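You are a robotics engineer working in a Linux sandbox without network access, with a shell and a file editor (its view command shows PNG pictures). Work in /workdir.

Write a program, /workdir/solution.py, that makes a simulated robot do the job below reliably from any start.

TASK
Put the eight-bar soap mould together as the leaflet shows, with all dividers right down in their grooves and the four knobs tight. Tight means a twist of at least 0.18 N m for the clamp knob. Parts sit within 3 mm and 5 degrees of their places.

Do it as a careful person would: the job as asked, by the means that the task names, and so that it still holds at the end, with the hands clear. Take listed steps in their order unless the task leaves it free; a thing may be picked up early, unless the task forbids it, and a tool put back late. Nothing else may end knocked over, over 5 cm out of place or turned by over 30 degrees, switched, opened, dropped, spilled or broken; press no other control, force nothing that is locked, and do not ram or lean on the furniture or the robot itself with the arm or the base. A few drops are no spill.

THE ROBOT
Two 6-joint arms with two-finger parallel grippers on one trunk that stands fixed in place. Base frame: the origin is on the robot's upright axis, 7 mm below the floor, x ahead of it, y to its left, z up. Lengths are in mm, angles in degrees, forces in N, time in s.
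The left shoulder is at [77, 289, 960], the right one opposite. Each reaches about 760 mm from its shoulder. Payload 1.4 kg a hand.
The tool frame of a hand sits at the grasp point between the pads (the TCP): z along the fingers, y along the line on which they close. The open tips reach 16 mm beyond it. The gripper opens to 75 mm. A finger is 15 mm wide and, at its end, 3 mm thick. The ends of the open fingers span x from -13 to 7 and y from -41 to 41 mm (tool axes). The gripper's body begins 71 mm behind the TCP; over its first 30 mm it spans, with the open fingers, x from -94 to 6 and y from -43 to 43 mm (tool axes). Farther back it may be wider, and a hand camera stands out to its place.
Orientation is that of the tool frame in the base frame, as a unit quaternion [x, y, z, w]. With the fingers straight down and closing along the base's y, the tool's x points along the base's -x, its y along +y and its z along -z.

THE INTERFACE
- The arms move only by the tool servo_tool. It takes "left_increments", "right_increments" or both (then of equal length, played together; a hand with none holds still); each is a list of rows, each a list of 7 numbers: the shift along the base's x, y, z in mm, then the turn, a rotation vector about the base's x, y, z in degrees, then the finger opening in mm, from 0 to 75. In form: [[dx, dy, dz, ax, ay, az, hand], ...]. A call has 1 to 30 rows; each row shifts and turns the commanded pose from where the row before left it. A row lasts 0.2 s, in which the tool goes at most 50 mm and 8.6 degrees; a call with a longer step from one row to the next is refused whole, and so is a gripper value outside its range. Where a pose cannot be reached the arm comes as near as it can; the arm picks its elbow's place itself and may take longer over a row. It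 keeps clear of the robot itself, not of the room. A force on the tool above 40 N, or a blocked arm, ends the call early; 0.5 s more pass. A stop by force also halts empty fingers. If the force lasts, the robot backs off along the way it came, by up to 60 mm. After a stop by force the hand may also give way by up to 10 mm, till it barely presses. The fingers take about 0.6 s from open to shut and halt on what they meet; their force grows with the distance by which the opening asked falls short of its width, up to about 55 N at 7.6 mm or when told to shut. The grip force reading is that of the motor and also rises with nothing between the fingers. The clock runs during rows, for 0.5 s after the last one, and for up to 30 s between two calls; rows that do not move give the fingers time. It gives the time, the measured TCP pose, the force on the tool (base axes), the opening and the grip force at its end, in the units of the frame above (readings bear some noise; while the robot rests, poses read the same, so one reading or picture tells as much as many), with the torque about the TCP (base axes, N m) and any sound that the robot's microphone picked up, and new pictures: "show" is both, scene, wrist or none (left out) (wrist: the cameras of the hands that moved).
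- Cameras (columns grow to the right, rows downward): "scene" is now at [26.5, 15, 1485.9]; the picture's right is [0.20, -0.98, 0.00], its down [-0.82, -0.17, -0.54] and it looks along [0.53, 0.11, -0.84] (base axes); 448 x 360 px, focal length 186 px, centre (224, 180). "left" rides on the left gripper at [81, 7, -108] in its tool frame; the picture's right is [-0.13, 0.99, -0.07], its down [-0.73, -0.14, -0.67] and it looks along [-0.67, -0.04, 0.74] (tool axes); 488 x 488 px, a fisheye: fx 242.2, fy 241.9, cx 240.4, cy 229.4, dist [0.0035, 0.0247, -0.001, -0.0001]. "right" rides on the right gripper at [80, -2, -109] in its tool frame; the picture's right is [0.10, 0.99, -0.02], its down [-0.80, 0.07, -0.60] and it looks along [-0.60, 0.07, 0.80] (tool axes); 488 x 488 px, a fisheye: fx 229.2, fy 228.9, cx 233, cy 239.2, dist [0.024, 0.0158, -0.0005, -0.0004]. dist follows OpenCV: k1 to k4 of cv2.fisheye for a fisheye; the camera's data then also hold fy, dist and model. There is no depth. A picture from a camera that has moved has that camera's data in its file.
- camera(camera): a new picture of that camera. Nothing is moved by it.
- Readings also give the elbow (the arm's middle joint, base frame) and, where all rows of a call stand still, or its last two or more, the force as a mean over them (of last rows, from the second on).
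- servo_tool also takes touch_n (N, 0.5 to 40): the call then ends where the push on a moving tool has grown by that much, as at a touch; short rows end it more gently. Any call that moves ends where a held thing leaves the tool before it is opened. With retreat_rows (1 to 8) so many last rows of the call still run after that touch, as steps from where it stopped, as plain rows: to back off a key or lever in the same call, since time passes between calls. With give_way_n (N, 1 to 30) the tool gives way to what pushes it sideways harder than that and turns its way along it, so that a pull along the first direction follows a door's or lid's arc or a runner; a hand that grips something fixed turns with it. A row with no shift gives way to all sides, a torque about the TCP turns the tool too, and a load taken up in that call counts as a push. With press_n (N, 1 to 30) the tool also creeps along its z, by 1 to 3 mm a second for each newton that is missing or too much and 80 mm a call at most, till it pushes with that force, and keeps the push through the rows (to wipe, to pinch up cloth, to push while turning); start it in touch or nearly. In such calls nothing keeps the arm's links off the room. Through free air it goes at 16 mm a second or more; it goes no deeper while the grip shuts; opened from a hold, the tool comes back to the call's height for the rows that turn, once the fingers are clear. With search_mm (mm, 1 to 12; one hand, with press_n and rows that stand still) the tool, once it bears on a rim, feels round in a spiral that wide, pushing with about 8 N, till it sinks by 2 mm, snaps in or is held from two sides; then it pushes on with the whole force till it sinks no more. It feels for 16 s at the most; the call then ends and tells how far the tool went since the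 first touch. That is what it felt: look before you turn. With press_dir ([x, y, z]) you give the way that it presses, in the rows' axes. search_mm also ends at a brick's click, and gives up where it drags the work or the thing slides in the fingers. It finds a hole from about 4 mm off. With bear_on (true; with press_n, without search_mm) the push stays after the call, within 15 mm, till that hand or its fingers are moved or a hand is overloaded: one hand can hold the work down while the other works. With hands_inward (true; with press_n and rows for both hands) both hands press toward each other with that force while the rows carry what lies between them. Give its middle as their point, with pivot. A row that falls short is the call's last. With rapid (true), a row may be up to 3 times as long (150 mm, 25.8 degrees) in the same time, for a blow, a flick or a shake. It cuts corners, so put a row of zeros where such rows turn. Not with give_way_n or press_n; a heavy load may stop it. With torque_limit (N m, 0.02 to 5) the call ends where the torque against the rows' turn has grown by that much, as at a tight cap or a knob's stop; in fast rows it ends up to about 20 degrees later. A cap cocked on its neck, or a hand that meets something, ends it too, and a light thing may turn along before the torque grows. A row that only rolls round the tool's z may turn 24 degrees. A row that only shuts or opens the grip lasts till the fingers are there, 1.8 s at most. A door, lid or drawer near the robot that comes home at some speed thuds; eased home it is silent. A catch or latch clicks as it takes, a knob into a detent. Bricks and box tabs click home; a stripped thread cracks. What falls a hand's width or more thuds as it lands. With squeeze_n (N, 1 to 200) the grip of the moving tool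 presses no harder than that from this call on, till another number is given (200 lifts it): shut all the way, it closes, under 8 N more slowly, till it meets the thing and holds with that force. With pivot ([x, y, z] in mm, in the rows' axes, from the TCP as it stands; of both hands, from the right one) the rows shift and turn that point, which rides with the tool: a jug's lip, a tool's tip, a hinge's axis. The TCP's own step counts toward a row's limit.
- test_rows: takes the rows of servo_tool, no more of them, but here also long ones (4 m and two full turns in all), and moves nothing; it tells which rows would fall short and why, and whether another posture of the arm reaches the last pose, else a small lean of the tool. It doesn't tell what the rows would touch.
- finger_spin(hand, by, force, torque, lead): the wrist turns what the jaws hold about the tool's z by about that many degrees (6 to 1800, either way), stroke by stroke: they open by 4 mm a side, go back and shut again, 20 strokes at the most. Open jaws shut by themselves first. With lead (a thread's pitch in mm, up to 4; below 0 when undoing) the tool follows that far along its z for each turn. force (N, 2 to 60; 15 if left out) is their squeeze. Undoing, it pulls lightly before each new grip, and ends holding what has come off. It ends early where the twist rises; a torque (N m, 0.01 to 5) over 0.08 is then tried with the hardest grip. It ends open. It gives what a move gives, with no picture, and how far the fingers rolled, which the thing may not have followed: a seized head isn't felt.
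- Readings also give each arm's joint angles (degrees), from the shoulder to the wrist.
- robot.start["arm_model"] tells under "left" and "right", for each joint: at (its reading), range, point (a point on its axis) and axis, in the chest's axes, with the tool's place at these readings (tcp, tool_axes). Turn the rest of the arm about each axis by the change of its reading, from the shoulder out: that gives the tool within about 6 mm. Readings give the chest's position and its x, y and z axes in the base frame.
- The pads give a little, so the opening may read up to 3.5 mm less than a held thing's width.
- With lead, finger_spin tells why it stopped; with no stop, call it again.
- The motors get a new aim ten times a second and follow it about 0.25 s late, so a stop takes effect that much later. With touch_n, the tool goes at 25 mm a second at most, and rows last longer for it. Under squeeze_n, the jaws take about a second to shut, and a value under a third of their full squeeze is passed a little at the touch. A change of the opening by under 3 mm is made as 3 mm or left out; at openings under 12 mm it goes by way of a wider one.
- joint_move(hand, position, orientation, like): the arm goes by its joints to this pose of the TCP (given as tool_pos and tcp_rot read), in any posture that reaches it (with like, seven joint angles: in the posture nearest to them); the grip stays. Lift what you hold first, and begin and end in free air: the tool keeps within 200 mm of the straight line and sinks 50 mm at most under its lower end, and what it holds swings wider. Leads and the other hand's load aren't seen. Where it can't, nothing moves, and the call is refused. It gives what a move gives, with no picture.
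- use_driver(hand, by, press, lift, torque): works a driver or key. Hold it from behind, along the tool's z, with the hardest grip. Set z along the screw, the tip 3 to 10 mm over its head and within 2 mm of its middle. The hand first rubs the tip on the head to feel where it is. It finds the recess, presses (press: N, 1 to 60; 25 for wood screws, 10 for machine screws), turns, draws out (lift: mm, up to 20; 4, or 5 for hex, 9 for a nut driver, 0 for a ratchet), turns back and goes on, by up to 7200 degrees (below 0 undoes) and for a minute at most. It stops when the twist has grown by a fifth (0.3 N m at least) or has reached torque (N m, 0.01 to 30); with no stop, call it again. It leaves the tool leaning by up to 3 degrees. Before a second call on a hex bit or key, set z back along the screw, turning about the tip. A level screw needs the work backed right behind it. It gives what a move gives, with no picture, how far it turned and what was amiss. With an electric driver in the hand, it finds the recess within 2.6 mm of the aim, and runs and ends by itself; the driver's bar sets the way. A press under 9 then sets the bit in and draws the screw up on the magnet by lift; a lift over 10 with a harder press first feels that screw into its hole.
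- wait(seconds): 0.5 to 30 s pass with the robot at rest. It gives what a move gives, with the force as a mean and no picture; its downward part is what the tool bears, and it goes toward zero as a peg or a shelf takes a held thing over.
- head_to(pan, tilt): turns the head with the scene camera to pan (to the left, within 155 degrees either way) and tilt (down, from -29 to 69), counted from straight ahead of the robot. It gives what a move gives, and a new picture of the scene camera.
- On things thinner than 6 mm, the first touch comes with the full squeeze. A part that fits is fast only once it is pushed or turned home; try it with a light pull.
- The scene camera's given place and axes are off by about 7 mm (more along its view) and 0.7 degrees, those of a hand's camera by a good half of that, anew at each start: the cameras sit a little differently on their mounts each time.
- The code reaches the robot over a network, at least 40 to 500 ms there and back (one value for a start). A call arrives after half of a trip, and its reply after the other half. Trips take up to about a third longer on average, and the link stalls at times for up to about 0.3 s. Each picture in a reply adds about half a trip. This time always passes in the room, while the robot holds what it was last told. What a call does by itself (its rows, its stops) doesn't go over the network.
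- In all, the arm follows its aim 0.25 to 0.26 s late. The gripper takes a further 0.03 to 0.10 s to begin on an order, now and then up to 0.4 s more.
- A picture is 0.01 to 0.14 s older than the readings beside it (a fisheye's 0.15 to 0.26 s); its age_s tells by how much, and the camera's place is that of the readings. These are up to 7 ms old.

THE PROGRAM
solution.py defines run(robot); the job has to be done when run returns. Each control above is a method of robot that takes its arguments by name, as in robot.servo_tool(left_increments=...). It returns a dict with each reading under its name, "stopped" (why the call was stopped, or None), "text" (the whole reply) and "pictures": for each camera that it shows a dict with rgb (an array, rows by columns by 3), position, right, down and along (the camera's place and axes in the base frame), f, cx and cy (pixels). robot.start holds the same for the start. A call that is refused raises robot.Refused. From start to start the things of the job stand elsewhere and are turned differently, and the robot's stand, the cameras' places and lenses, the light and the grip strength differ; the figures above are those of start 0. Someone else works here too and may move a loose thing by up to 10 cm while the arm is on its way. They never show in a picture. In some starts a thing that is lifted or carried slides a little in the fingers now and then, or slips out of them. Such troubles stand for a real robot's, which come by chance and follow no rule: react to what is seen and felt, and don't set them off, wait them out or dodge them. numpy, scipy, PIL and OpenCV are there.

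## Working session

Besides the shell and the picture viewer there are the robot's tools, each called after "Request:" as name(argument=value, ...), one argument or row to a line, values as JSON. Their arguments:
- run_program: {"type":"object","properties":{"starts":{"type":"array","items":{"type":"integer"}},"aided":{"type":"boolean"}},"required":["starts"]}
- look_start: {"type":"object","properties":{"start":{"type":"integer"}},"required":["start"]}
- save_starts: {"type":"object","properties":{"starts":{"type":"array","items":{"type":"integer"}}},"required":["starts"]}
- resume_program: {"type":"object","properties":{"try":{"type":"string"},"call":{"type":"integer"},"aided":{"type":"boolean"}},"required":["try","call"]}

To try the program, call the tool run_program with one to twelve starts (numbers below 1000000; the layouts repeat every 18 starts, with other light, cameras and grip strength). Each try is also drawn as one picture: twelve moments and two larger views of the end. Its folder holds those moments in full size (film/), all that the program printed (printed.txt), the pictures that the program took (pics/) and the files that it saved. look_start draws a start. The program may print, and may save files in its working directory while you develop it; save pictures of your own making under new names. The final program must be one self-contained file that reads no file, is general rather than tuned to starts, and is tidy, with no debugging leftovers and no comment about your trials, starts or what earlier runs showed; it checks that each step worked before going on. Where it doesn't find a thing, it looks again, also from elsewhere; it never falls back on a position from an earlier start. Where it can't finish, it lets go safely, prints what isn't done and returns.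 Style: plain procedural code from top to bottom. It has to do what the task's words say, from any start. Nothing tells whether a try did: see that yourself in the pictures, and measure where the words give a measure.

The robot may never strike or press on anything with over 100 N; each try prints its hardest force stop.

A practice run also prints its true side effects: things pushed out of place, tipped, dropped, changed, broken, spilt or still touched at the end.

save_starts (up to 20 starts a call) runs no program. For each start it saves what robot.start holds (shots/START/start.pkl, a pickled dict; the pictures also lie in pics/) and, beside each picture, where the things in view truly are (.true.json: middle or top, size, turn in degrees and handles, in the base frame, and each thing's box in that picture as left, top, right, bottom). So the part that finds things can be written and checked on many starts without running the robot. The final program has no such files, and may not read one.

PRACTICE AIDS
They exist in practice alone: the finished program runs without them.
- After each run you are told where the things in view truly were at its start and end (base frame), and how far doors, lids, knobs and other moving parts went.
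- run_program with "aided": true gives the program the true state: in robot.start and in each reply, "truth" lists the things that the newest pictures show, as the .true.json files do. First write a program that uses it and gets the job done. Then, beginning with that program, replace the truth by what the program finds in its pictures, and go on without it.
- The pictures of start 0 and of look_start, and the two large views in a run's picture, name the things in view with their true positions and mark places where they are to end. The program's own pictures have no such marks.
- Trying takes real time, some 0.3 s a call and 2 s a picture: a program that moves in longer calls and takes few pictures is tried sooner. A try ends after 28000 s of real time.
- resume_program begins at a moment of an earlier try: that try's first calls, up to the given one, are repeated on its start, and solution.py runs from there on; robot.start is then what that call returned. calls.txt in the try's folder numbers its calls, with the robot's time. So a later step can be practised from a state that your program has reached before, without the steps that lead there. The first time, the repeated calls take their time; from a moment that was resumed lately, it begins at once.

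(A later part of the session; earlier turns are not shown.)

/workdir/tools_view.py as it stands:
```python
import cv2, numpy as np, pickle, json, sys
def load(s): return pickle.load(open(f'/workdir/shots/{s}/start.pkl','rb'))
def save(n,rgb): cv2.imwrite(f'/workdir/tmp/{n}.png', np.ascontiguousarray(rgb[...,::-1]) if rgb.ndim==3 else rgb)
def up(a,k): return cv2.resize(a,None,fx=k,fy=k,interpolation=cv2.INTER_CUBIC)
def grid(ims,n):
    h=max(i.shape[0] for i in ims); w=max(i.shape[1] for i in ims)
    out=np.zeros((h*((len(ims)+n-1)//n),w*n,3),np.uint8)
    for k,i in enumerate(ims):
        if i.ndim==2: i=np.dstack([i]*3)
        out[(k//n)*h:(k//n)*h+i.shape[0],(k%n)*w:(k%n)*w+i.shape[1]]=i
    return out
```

View /workdir/tmp/a.png

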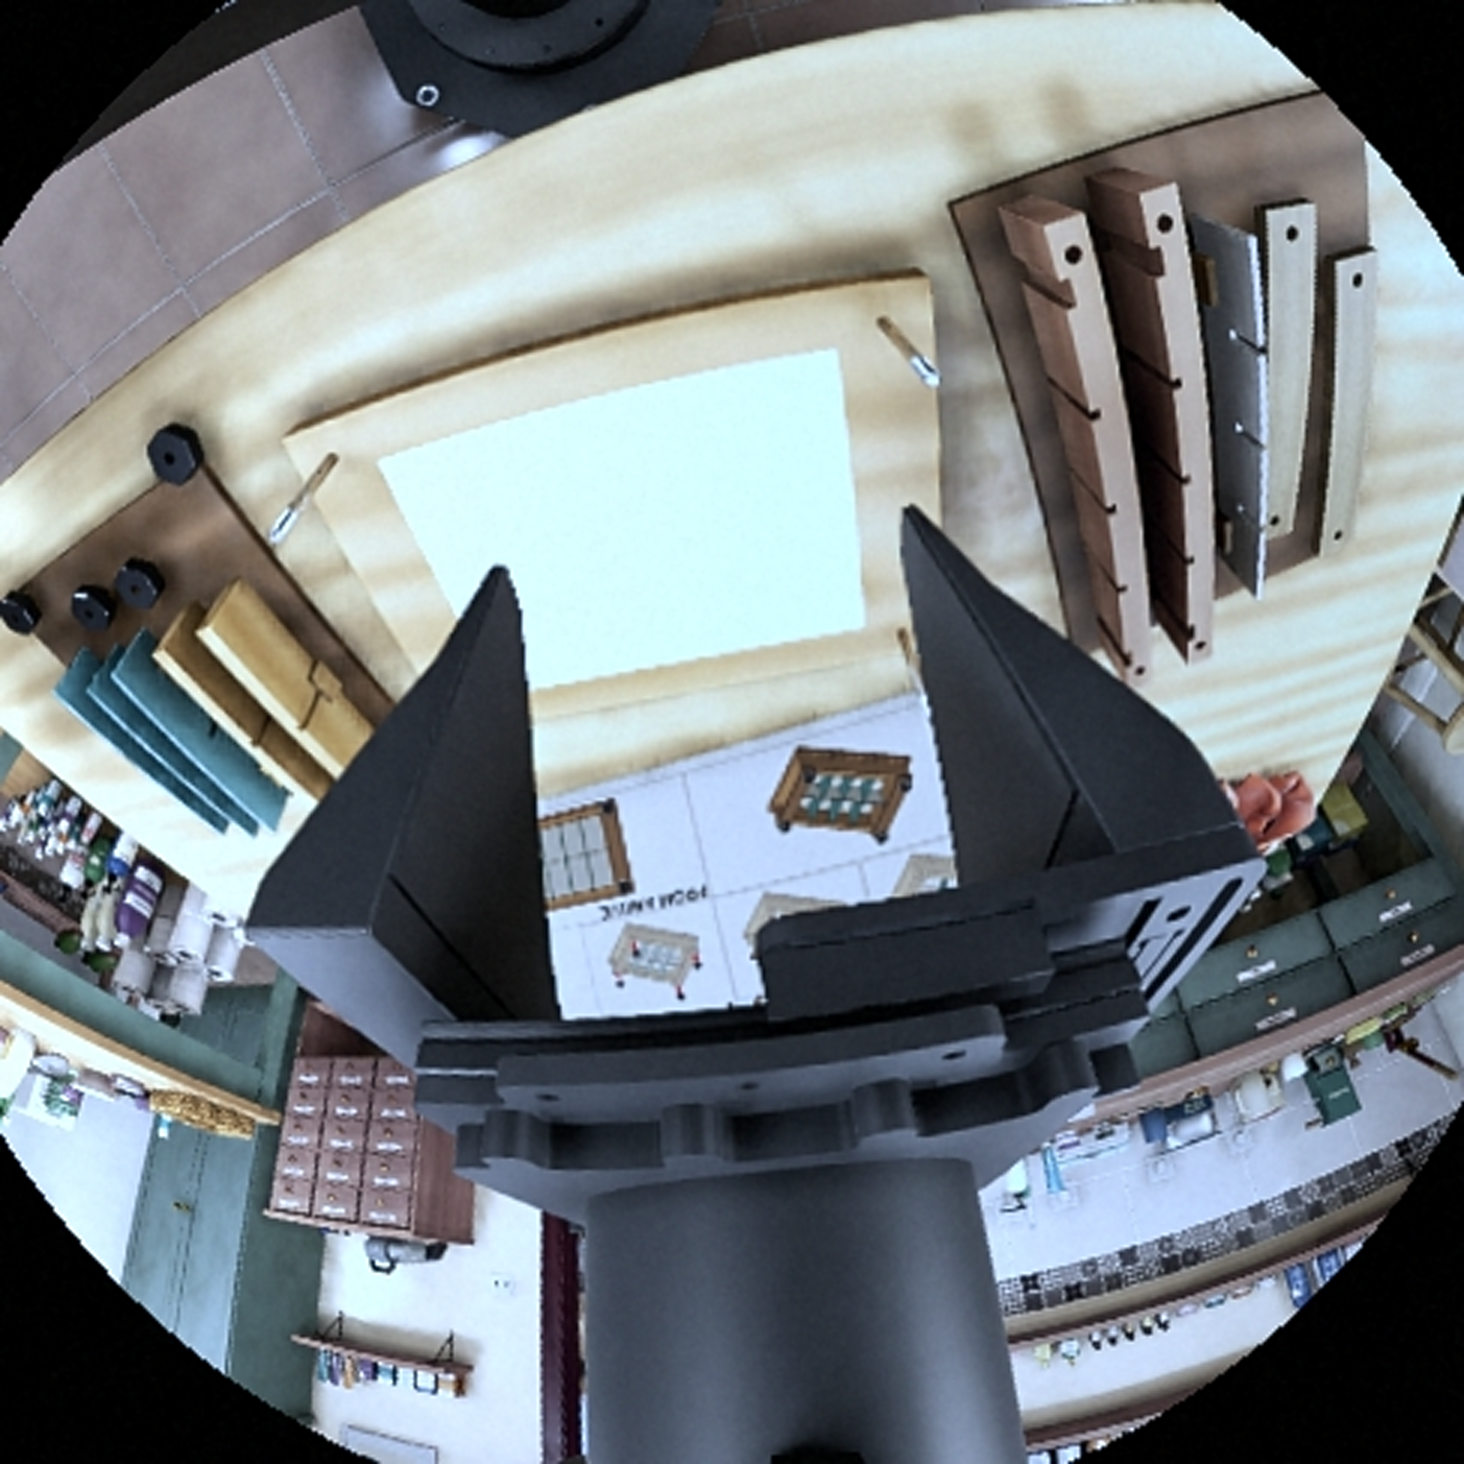

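View /workdir/tmp/b.png

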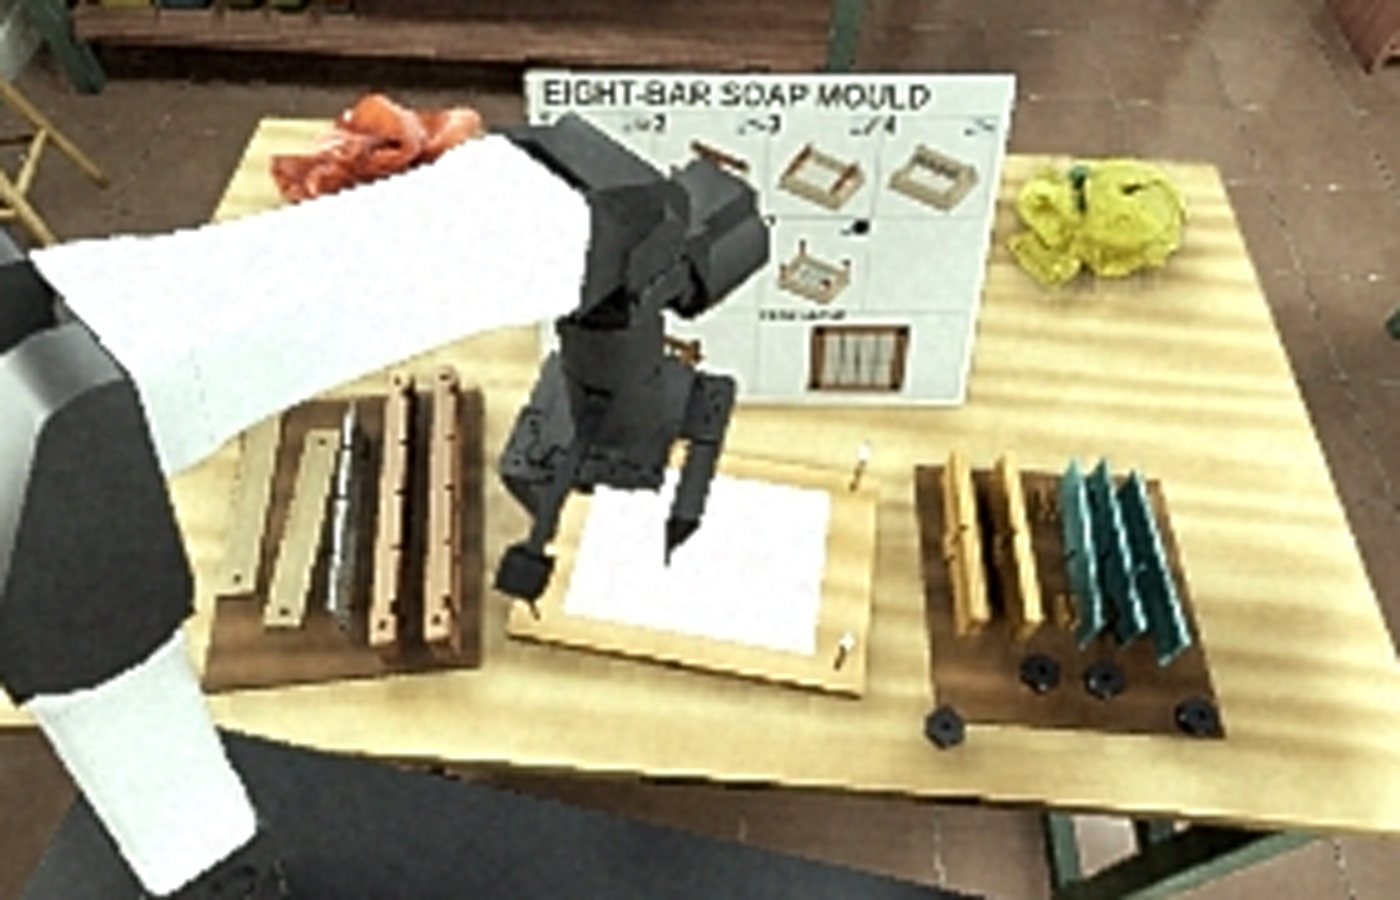

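View /workdir/tmp/c.png

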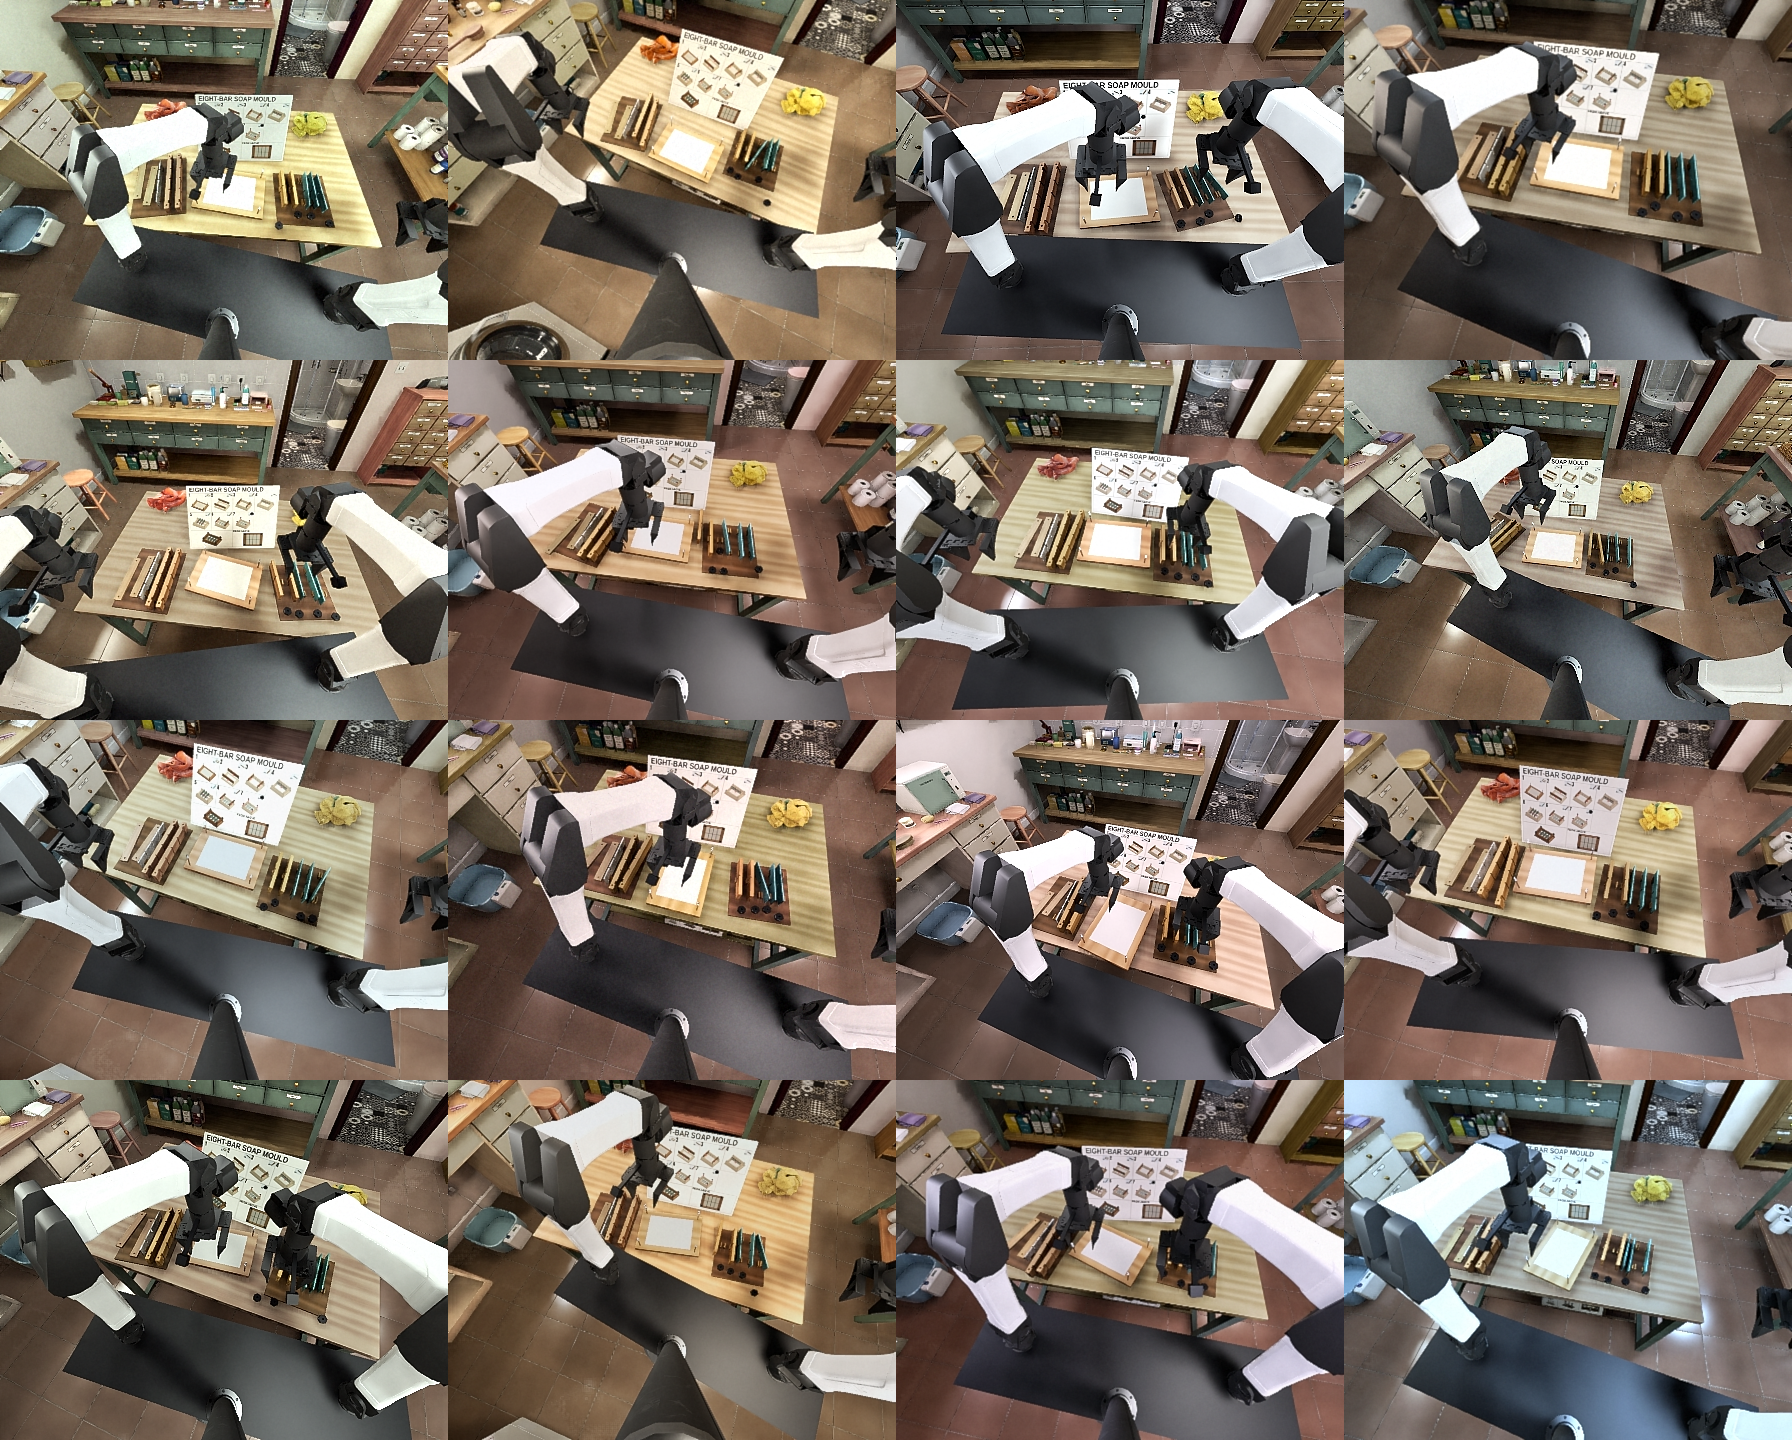

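```bash
cd /workdir; cat >> tools_view.py <<'E'
def truth(s):
    out=[]
    for c in ('scene','left','right'):
        for t in json.load(open(f'/workdir/shots/{s}/pics/000_{c}.true.json'))['things']:
            if not any(o['name']==t['name'] and o['centre']==t['centre'] for o in out): out.append(t)
    return out
E
python3 -c "
from tools_view import *
ims=[]
for i in range(18):
    im=np.full((330,600,3),255,np.uint8)
    T=truth(i)
    b=[t for t in T if t['name']=='mould base'][0]
    print(i,b['centre'],b['size'],b['yaw'],b['foot_top_z'],len(T),[(t['name'],t['tilt']) for t in T if t['tilt']>0], set(k for t in T for k in t)-{'name','centre','size','yaw','tilt','foot_top_z','box'})
    for t in T:
        a=np.radians(t['yaw']); u=np.array([np.cos(a),np.sin(a)]); v=np.array([-u[1],u[0]]); c=np.array(t['centre'][:2]); sx,sy=t['size'][0]/2,t['size'][1]/2
        P=np.array([c+u*sx+v*sy,c+u*sx-v*sy,c-u*sx-v*sy,c-u*sx+v*sy])
        f=lambda P: np.c_[300-P[:,1]*0.45,330-P[:,0]*0.45]
        col={'grooved side':(200,0,0),'clamp bar':(150,150,0),'long divider':(0,0,0),'end board':(255,128,0),'cross divider':(0,150,150),'clamp knob':(0,0,0),'mould base':(0,0,255)}.get(t['name'],(180,180,180))
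        cv2.polylines(im,[(f(P)*8).astype(np.int32)],True,col,1,cv2.LINE_AA,3)
        if t['name'] in('grooved side',): cv2.polylines(im,[(f(np.array([c,c+v*20]))*8).astype(np.int32)],True,col,1,cv2.LINE_AA,3)
        if t['name'] in('end board',): cv2.polylines(im,[(f(np.array([c,c+u*20]))*8).astype(np.int32)],True,col,1,cv2.LINE_AA,3)
    for y in(300,-300): cv2.circle(im,tuple(f(np.array([[60,y]]))[0].astype(int)),4,(0,0,0),-1)
    cv2.putText(im,str(i),(10,20),0,0.6,(0,0,0))
    ims.append(im)
save('c',grid(ims,3))
print(set(t['name'] for i in range(18) for t in truth(i)))
for i in range(18):
    s=load(i)
    from scipy.spatial.transform import Rotation as R
    o=''
    for h in ('left','right'):
        p=s['pictures'][h]; M=R.from_quat(s[h+'_tcp_rot']).as_matrix()
        o+=f\" {np.round(M.T@(p['position']-s[h+'_tool_pos']))} {np.round(M.T@p['along'],2)} {p['f']} {p['rgb'].shape[0]}\"
    print(i,o,s['pictures']['scene']['f'])
"
```

```text
0 [423.0, 66.0, 791.0] [303.0, 217.0, 89.0] -88.0 [747.0, 836.0] 16 [('clamp knob', 7)] set()
1 [430.0, 41.0, 787.0] [293.0, 210.0, 86.0] 76.0 [744.0, 830.0] 16 [] set()
2 [338.0, 20.0, 781.0] [289.0, 207.0, 85.0] -83.0 [739.0, 824.0] 16 [('clamp knob', 41)] set()
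3 [466.0, 141.0, 790.0] [311.0, 223.0, 92.0] -82.0 [745.0, 836.0] 16 [] set()
4 [456.0, -63.0, 780.0] [298.0, 213.0, 88.0] -114.0 [736.0, 823.0] 16 [] set()
5 [471.0, 150.0, 774.0] [296.0, 212.0, 87.0] -91.0 [730.0, 817.0] 16 [] set()
6 [475.0, 10.0, 780.0] [319.0, 228.0, 94.0] -98.0 [733.0, 827.0] 16 [] set()
7 [377.0, 251.0, 791.0] [282.0, 202.0, 83.0] -74.0 [750.0, 833.0] 16 [('clamp knob', 7)] set()
8 [511.0, 107.0, 786.0] [307.0, 220.0, 90.0] -98.0 [741.0, 831.0] 16 [] set()
9 [458.0, 121.0, 787.0] [303.0, 217.0, 89.0] -178.0 [742.0, 831.0] 16 [] set()
10 [393.0, 152.0, 796.0] [325.0, 233.0, 95.0] -7.0 [748.0, 844.0] 16 [] set()
11 [489.0, 99.0, 795.0] [323.0, 231.0, 95.0] -95.0 [747.0, 842.0] 16 [] set()
12 [464.0, 158.0, 791.0] [286.0, 205.0, 84.0] -89.0 [749.0, 834.0] 16 [('clamp knob', 7)] set()
13 [365.0, 227.0, 773.0] [279.0, 200.0, 82.0] -70.0 [732.0, 814.0] 16 [('clamp bar', 9)] set()
14 [470.0, 133.0, 781.0] [297.0, 213.0, 87.0] -109.0 [737.0, 824.0] 16 [('clamp knob', 41)] set()
15 [507.0, 205.0, 791.0] [290.0, 208.0, 85.0] 173.0 [748.0, 834.0] 16 [] set()
16 [477.0, 84.0, 782.0] [310.0, 222.0, 91.0] 173.0 [736.0, 827.0] 16 [] set()
17 [540.0, 152.0, 781.0] [281.0, 201.0, 83.0] -81.0 [740.0, 823.0] 16 [('clamp knob', 46)] set()
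{'clamp knob', 'long parts board', 'soap mould leaflet', 'end board', 'short parts board', 'mould base', 'cross divider', 'long divider', 'grooved side', 'clamp bar'}
0  [  81.    7. -108.] [-0.67 -0.04  0.74] 242.2 488 [  81.   -2. -108.] [-0.6   0.07  0.8 ] 229.2 488 186.1
1  [  83.    4. -108.] [-0.62 -0.02  0.78] 243.8 488 [  84.  -13. -107.] [-0.56  0.02  0.83] 237.6 488 177.8
2  [  88.    8. -108.] [-0.63 -0.1   0.77] 252.4 488 [  84.  -14. -103.] [-0.66  0.05  0.75] 249.3 488 210.3
3  [  89.    8. -109.] [-0.6  -0.01  0.8 ] 258.6 488 [  85.   -8. -105.] [-0.68  0.07  0.73] 223.7 488 232.4
4  [  81.    2. -105.] [-0.61 -0.12  0.79] 246.3 488 [  90.  -12. -105.] [-0.58  0.09  0.81] 245.0 488 192.5
5  [  85.    3. -107.] [-0.56 -0.08  0.82] 265.7 488 [  82.   -2. -106.] [-0.56  0.11  0.82] 261.6 488 194.5
6  [  81.    4. -104.] [-0.6  -0.12  0.79] 243.7 488 [  89.   -4. -109.] [-0.59  0.01  0.81] 231.4 488 185.0
7  [  79.    2. -106.] [-0.55 -0.06  0.83] 232.2 488 [  80.  -11. -108.] [-0.56 -0.    0.83] 239.2 488 167.1
8  [  86.   13. -107.] [-0.65 -0.11  0.75] 253.9 488 [  87.  -14. -107.] [-0.64  0.05  0.77] 245.1 488 195.2
9  [  80.    6. -104.] [-0.66 -0.    0.75] 259.0 488 [  79.  -13. -107.] [-0.66  0.05  0.75] 248.2 488 203.3
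10  [  84.    4. -108.] [-0.61 -0.02  0.79] 247.9 488 [  80.  -11. -106.] [-0.55  0.05  0.84] 239.2 488 180.5
11  [  78.   14. -106.] [-0.57  0.01  0.82] 258.1 488 [  79.   -6. -104.] [-0.56  0.12  0.82] 250.6 488 196.1
12  [  82.    5. -109.] [-0.66 -0.07  0.75] 242.3 488 [  86.  -10. -103.] [-0.63  0.1   0.77] 233.9 488 207.9
13  [  79.   13. -107.] [-0.65 -0.13  0.75] 263.3 488 [  85.   -9. -108.] [-0.57  0.06  0.82] 261.9 488 184.9
14  [  85.    8. -107.] [-0.67 -0.12  0.73] 234.3 488 [  81.  -13. -108.] [-0.61  0.11  0.79] 258.3 488 199.7
15  [  85.   11. -106.] [-0.55 -0.11  0.83] 236.7 488 [  82.   -5. -105.] [-0.59  0.1   0.8 ] 242.8 488 215.0
16  [  85.    4. -105.] [-0.63 -0.1   0.77] 256.4 488 [  87.   -2. -106.] [-0.57  0.03  0.82] 236.0 488 172.7
17  [  78.    2. -102.] [-0.63 -0.05  0.77] 240.4 488 [  87.   -9. -105.] [-0.67  0.03  0.74] 249.7 488 173.7
```

View /workdir/tmp/c.png

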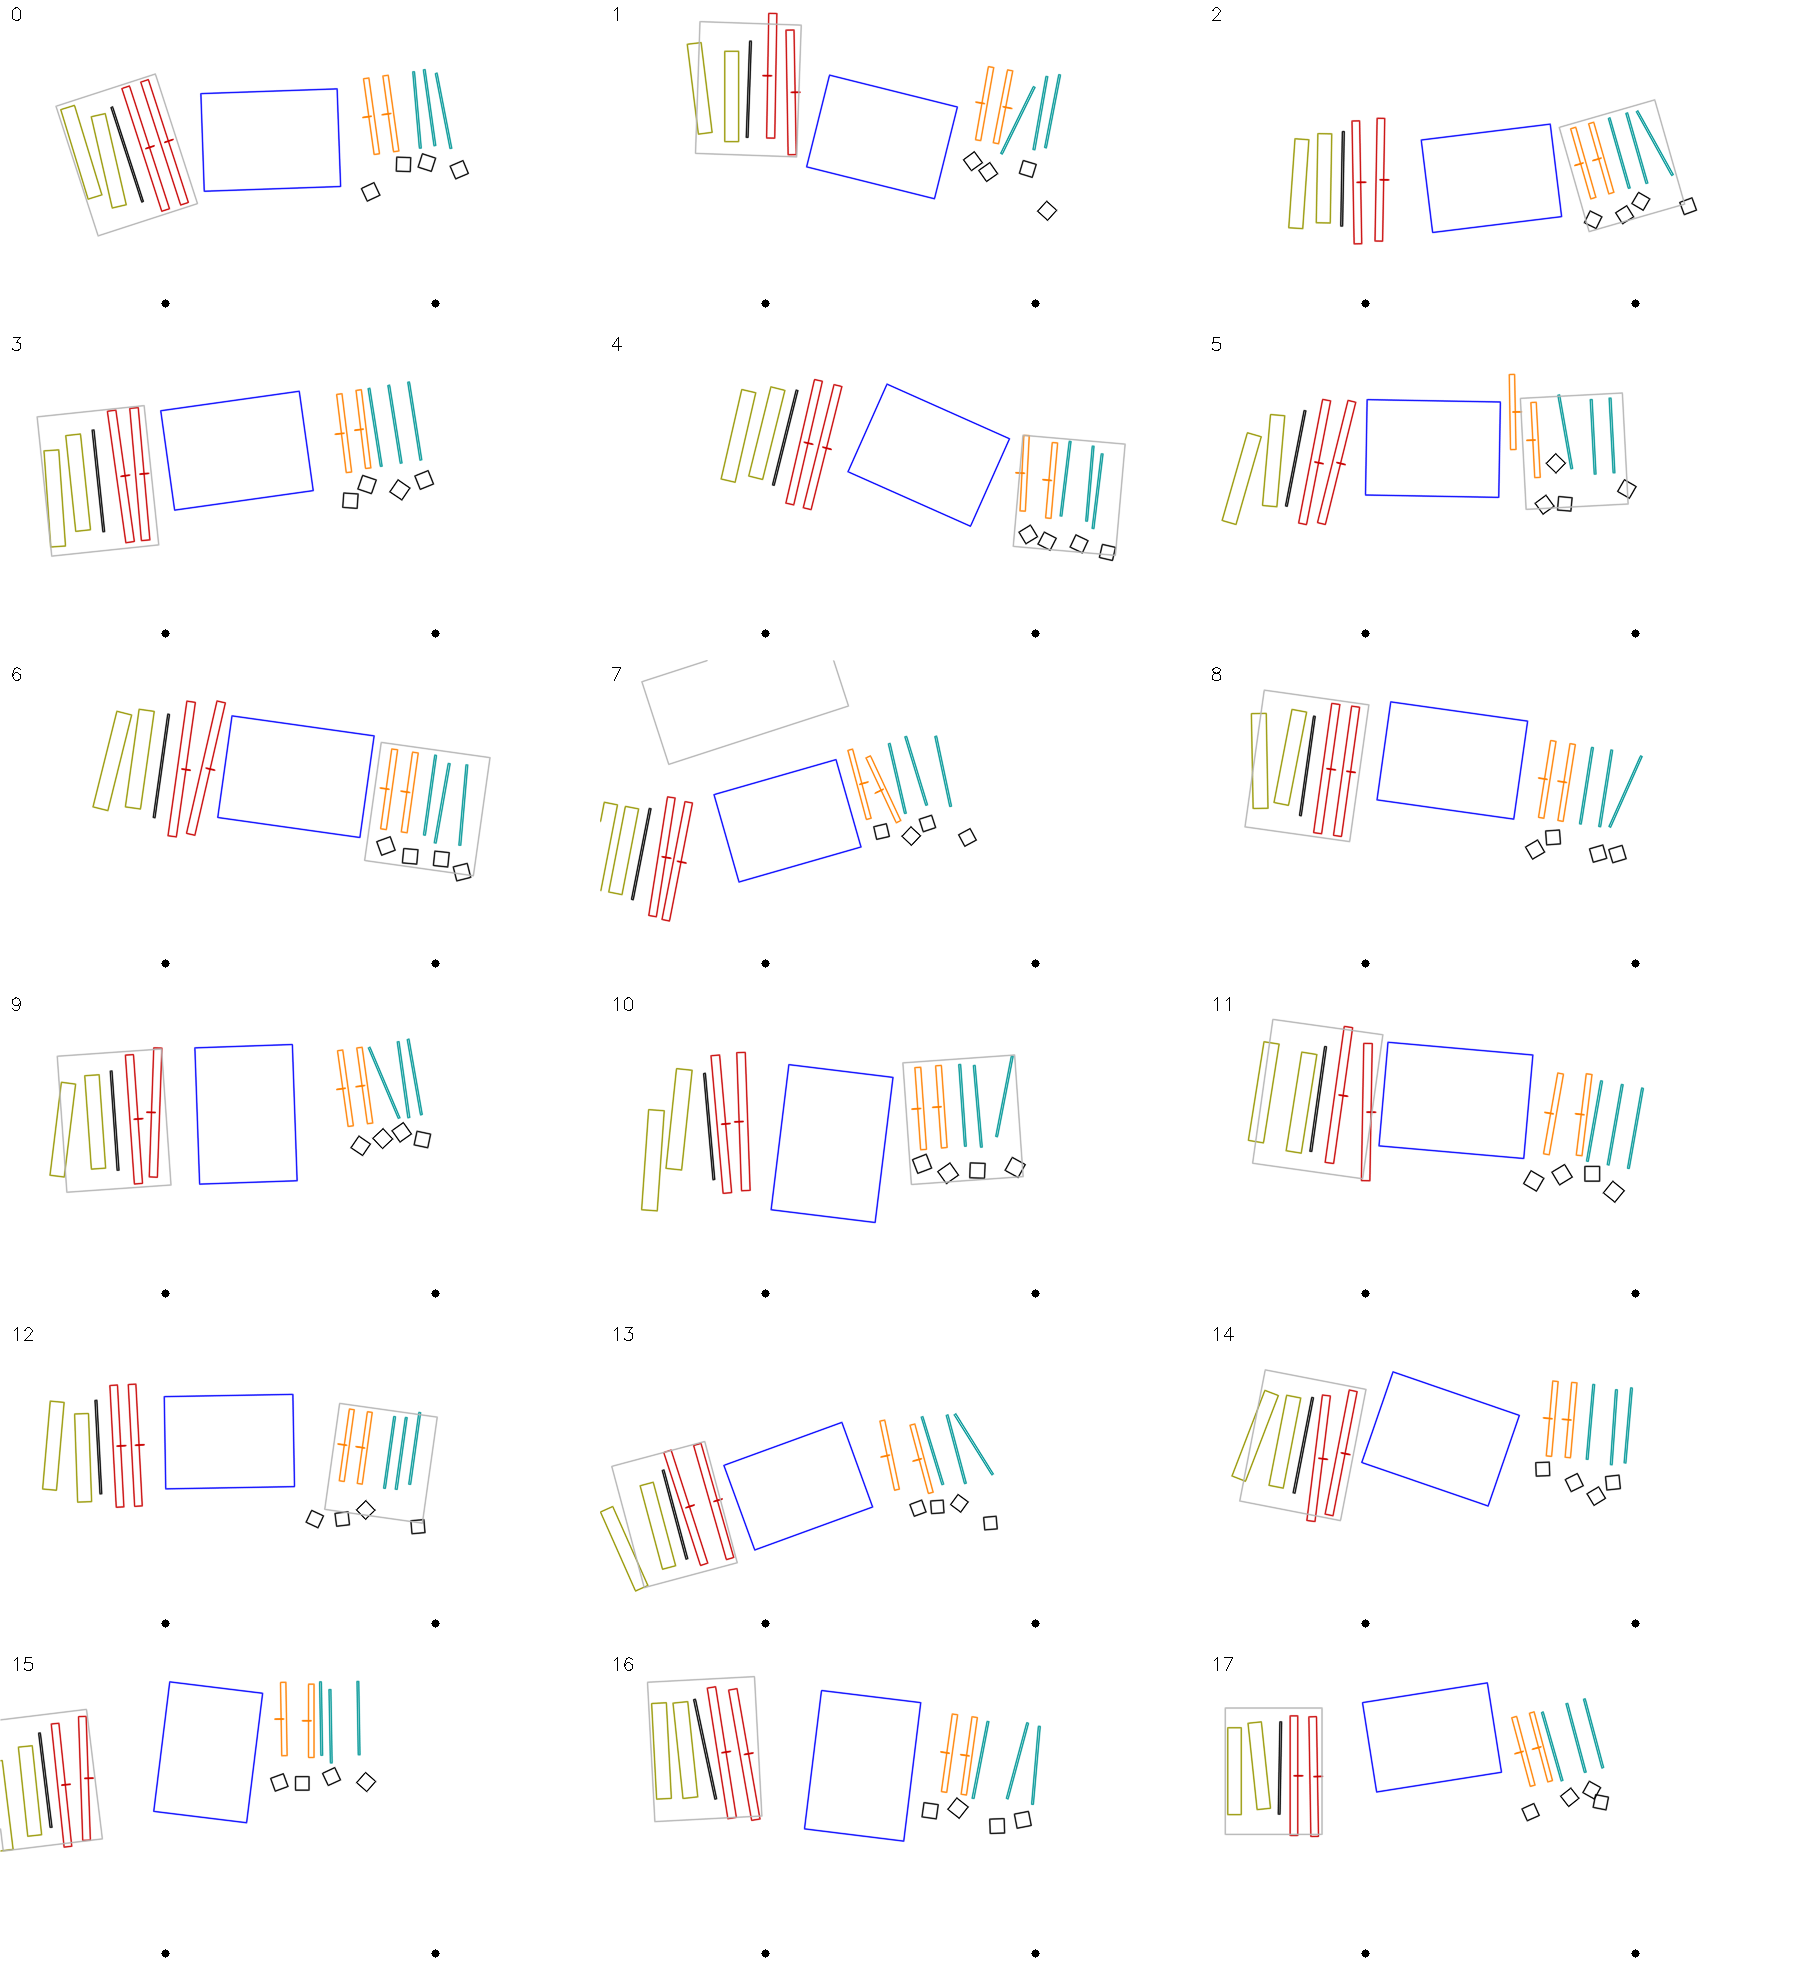

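```bash
cd /workdir; cat > explib.py <<'E'
import numpy as np, pickle, time
from scipy.spatial.transform import Rotation as Rot
LOG=[]
S={}
def note(name,kw,r):
    LOG.append((name,kw,r)); S['r']=r; return r
def call(name,**kw):
    return note(name,kw,getattr(S['robot'],name)(**kw))
def pose(h,r=None):
    r=r or S['last']; return np.array(r[h+'_tool_pos'],float),Rot.from_quat(r[h+'_tcp_rot']).as_matrix()
def init(robot):
    S['robot']=robot; S['last']=robot.start; note('start',{},robot.start)
    for h in('left','right'):
        S[h]=list(pose(h))+[75. if robot.start[h+'_grip_width']>70 else 0.]
def down(yaw=0,pitch=0,roll=0):
    return Rot.from_euler('z',yaw,degrees=True).as_matrix()@Rot.from_euler('y',-pitch,degrees=True).as_matrix()@Rot.from_euler('x',roll,degrees=True).as_matrix()@np.diag([-1.,1,-1])
def go(h,p=None,R=None,g=None,v=40,still=0,**kw):
    p0,R0,g0=S[h]
    p=p0 if p is None else np.array(p,float); R=R0 if R is None else R; g=g0 if g is None else g
    w=Rot.from_matrix(R@R0.T).as_rotvec(degrees=True)
    n=int(max(1,np.ceil(np.linalg.norm(p-p0)/v),np.ceil(np.linalg.norm(w)/8)))
    rows=[[*map(float,(p-p0)/n),*map(float,w/n),float(g)]]*n+[[0,0,0,0,0,0,float(g)]]*still
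    for i in range(0,len(rows),30):
        r=call('servo_tool',**{h+'_increments':rows[i:i+30]},**kw); S['last']=r
    S[h]=[p,R,g]
    q,Q=pose(h)
    print(h,'t',r['t'],'cmd',np.round(p,1),'err',np.round(q-p,1),np.round(Rot.from_matrix(Q@R.T).as_rotvec(degrees=True),2),'F',r[h+'_force'],r[h+'_wrist_torque'],'g',r[h+'_grip_width'],r[h+'_grip_force'],r['stopped'])
    return r
def shot(c): return call('camera',camera=c)
def dump(): pickle.dump(LOG,open('log.pkl','wb'))
E
cat explib.py > solution.py; cat >> solution.py <<'E'
def run(robot):
    init(robot)
    print(robot.start['truth'])
    try:
        h='left'
        r=go(h,[420,66,950]); print(r['text']); print(r.keys())
        r=shot(h); print(r['text']); print(r.keys()); print(r['truth'])
        for i in range(3): go(h)
        for d in ([1,0,0],[1,0,0],[1,0,0],[1,0,0],[1,0,0],[1,0,0],[-1,0,0],[-1,0,0],[-1,0,0],[-1,0,0],[-1,0,0],[-1,0,0],[-1,0,0],[-1,0,0],[-1,0,0],[-1,0,0]): go(h,S[h][0]+d)
        for d in [[0,1,0]]*8+[[0,-1,0]]*8+[[0,0,1]]*10+[[0,0,-1]]*10: go(h,S[h][0]+d)
        go(h,[560,66,1000],down(0,10)); shot(h)
        go(h,[600,66,980],down(0,10)); shot(h)
        go(h,[450,66,900],down(0,-20)); shot(h)
        go(h,[400,380,900],down(18,0)); shot(h)
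        go(h,[400,380,850],down(18,-30)); shot(h)
        go(h,[320,320,840],down(18,-30)); shot(h)
        go(h,[420,350,850],down(90,0)); shot(h)
        go(h,[300,450,980],down(0,0))
        h='right'
        go(h,[450,-240,950],down(0,0)); shot(h)
        go(h,[470,-240,850],down(8,-30)); shot(h)
        go(h,[380,-260,820],down(8,-10)); shot(h)
        go(h,[470,-240,850],down(90,0)); shot(h)
        go(h,[470,-200,850],down(-70,0)); shot(h)
        go(h,[300,-450,980],down(0,0))
        call('head_to',pan=5,tilt=55)
    finally: dump()
E
```

```text
(no output)
```

Request:
run_program(
  starts=[0],
  aided=true,
)

```text
start 0: the program ran to its end; ended at 73 s after 84 calls; force stops 0; side effects: none; picture: runs/003_start0/film.png
truly, at the start (base frame, mm): mould base middle [423.0, 66.0, 791.0], turned -88.0 degrees; grooved side middle [404.0, 344.0, 777.0], turned -162.0 degrees; clamp bar middle [396.0, 487.0, 760.0], turned -73.0 degrees; grooved side middle [418.0, 302.0, 777.0], turned -162.0 degrees; clamp bar middle [377.0, 426.0, 760.0], turned -77.0 degrees; long divider middle [391.0, 385.0, 777.0], turned -162.0 degrees; end board middle [476.0, -158.0, 777.0], turned 98.0 degrees; end board middle [482.0, -201.0, 777.0], turned 98.0 degrees; cross divider middle [490.0, -259.0, 777.0], turned -175.0 degrees; cross divider middle [495.0, -287.0, 777.0], turned -172.0 degrees; cross divider middle [488.0, -318.0, 777.0], turned -169.0 degrees; clamp knob middle [308.0, -156.0, 757.0], turned 25.0 degrees; clamp knob middle [369.0, -229.0, 764.0], turned -92.0 degrees; clamp knob middle [373.0, -281.0, 764.0], turned 162.0 degrees; clamp knob middle [357.0, -353.0, 764.0], turned -157.0 degrees; long parts board middle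 [390.0, 386.0, 759.0], turned -72.0 degrees
truly, at the end (base frame, mm): mould base middle [423.0, 66.0, 791.0], turned -88.0 degrees; grooved side middle [403.0, 343.0, 777.0], turned -162.0 degrees; clamp bar middle [395.0, 486.0, 760.0], turned -73.0 degrees; grooved side middle [417.0, 302.0, 777.0], turned -162.0 degrees; clamp bar middle [376.0, 425.0, 760.0], turned -77.0 degrees; long divider middle [381.0, 382.0, 777.0], turned -162.0 degrees; end board middle [476.0, -158.0, 777.0], turned 98.0 degrees; end board middle [482.0, -201.0, 777.0], turned 98.0 degrees; cross divider middle [490.0, -259.0, 777.0], turned -175.0 degrees; cross divider middle [495.0, -287.0, 777.0], turned -172.0 degrees; cross divider middle [488.0, -318.0, 777.0], turned -169.0 degrees; clamp knob middle [308.0, -156.0, 757.0], turned 25.0 degrees; clamp knob middle [369.0, -229.0, 764.0], turned -92.0 degrees; clamp knob middle [373.0, -281.0, 764.0], turned 162.0 degrees; clamp knob middle [357.0, -353.0, 764.0], turned -157.0 degrees; long parts board middle [390.0, 385.0, 759.0], turned -72.0 degrees
.2, -0.3, 0.8] [0.01, 0.02, -0.02] g 75.0 0.0 None
left t 41.0 cmd [416.  66. 953.] err [-11.9   7.6   2.9] [-0.46 -0.92  0.11] F [2.0, 0.4, 1.1] [0.01, 0.01, 0.0] g 75.0 0.0 None
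left t 41.7 cmd [416.  66. 952.] err [-12.4   8.4   2.1] [-0.23 -0.57  0.11] F [-0.6, 0.4, 0.4] [0.03, 0.07, -0.04] g 75.0 0.1 None
left t 42.5 cmd [416.  66. 951.] err [-12.5   8.5   3.2] [-0.23 -0.57  0.11] F [0.6, -1.2, 0.7] [0.03, 0.02, -0.01] g 75.0 0.1 None
left t 43.2 cmd [416.  66. 950.] err [-12.1   8.4   3.1] [-0.34 -0.69  0.11] F [1.5, -0.4, 1.7] [0.02, 0.08, -0.01] g 75.0 0.0 None
left t 44.0 cmd [ 560.   66. 1000.] err [-142.2    4.1  -42.6] [-0.01  8.28  0.11] F [-7.7, 4.3, -3.1] [-0.03, -0.02, 0.05] g 75.0 0.1 None
left t 44.8 cmd [600.  66. 980.] err [-173.9    5.6  -28.9] [-0.03  8.17  0.34] F [-4.2, 1.0, -0.8] [0.03, 0.05, 0.07] g 75.0 0.0 None
left t 46.5 cmd [450.  66. 900.] err [-168.1   10.1  -31.3] [ 0.75  7.91 -0.37] F [3.6, -1.5, 0.0] [0.06, 0.0, -0.02] g 75.0 0.1 None
left t 48.8 cmd [400. 380. 900.] err [-170.5    5.   -35. ] [-2.63  8.53  0.36] F [2.4, 1.4, -0.3] [-0.06, 0.05, 0.09] g 75.0 0.0 None
left t 50.3 cmd [400. 380. 850.] err [-169.5    5.4  -32.6] [-2.68  6.89 -0.27] F [-2.8, -0.5, -0.4] [-0.02, -0.12, 0.03] g 75.0 0.0 None
left t 51.3 cmd [320. 320. 840.] err [-111.2   45.   -31.5] [-0.8   3.69  0.78] F [3.4, 3.6, 6.8] [-0.05, -0.88, 0.35] g 74.8 0.1 None
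left t 54.0 cmd [420. 350. 850.] err [-128.5   38.3  -29.2] [-8.6   1.14 -0.65] F [3.9, 2.3, -1.0] [-0.05, 0.07, -0.04] g 75.0 0.0 None
left t 57.0 cmd [300. 450. 980.] err [-125.5   35.8  -33.8] [-0.34  8.26  0.23] F [-1.4, -1.5, -0.8] [-0.02, -0.09, 0.03] g 75.0 0.0 None
right t 59.2 cmd [ 450. -240.  950.] err [ 1.9 -1.3  4.1] [ 0.11 -0.46  0.34] F [-7.4, -1.3, -1.9] [0.03, -0.07, 0.05] g 75.0 0.1 None
right t 60.0 cmd [ 470. -240.  850.] err [-15.5  -1.1  85.2] [  1.57 -25.5   -6.85] F [-7.3, -1.4, -1.9] [-0.02, -0.01, 0.0] g 75.0 0.0 None
right t 61.3 cmd [ 380. -260.  820.] err [-14.3   0.6  81.2] [  3.87 -24.28  -7.02] F [2.8, 0.7, 0.9] [0.0, 0.08, -0.03] g 75.0 0.0 None
right t 64.1 cmd [ 470. -240.  850.] err [-19.4   0.3  83.7] [24.75  1.39 -6.78] F [-6.9, 0.5, -2.0] [0.02, -0.03, -0.06] g 75.0 0.0 None
right t 69.0 cmd [ 470. -200.  850.] err [-18.2  -1.5  83.8] [-22.74 -10.32  -6.34] F [-4.6, -2.9, -1.2] [0.03, -0.02, 0.06] g 75.0 0.0 None
right t 71.4 cmd [ 300. -450.  980.] err [-17.6   0.   80.2] [  1.39 -25.2   -6.71] F [-1.0, 1.6, -3.1] [-0.06, 0.03, -0.08] g 75.0 0.0 None
```

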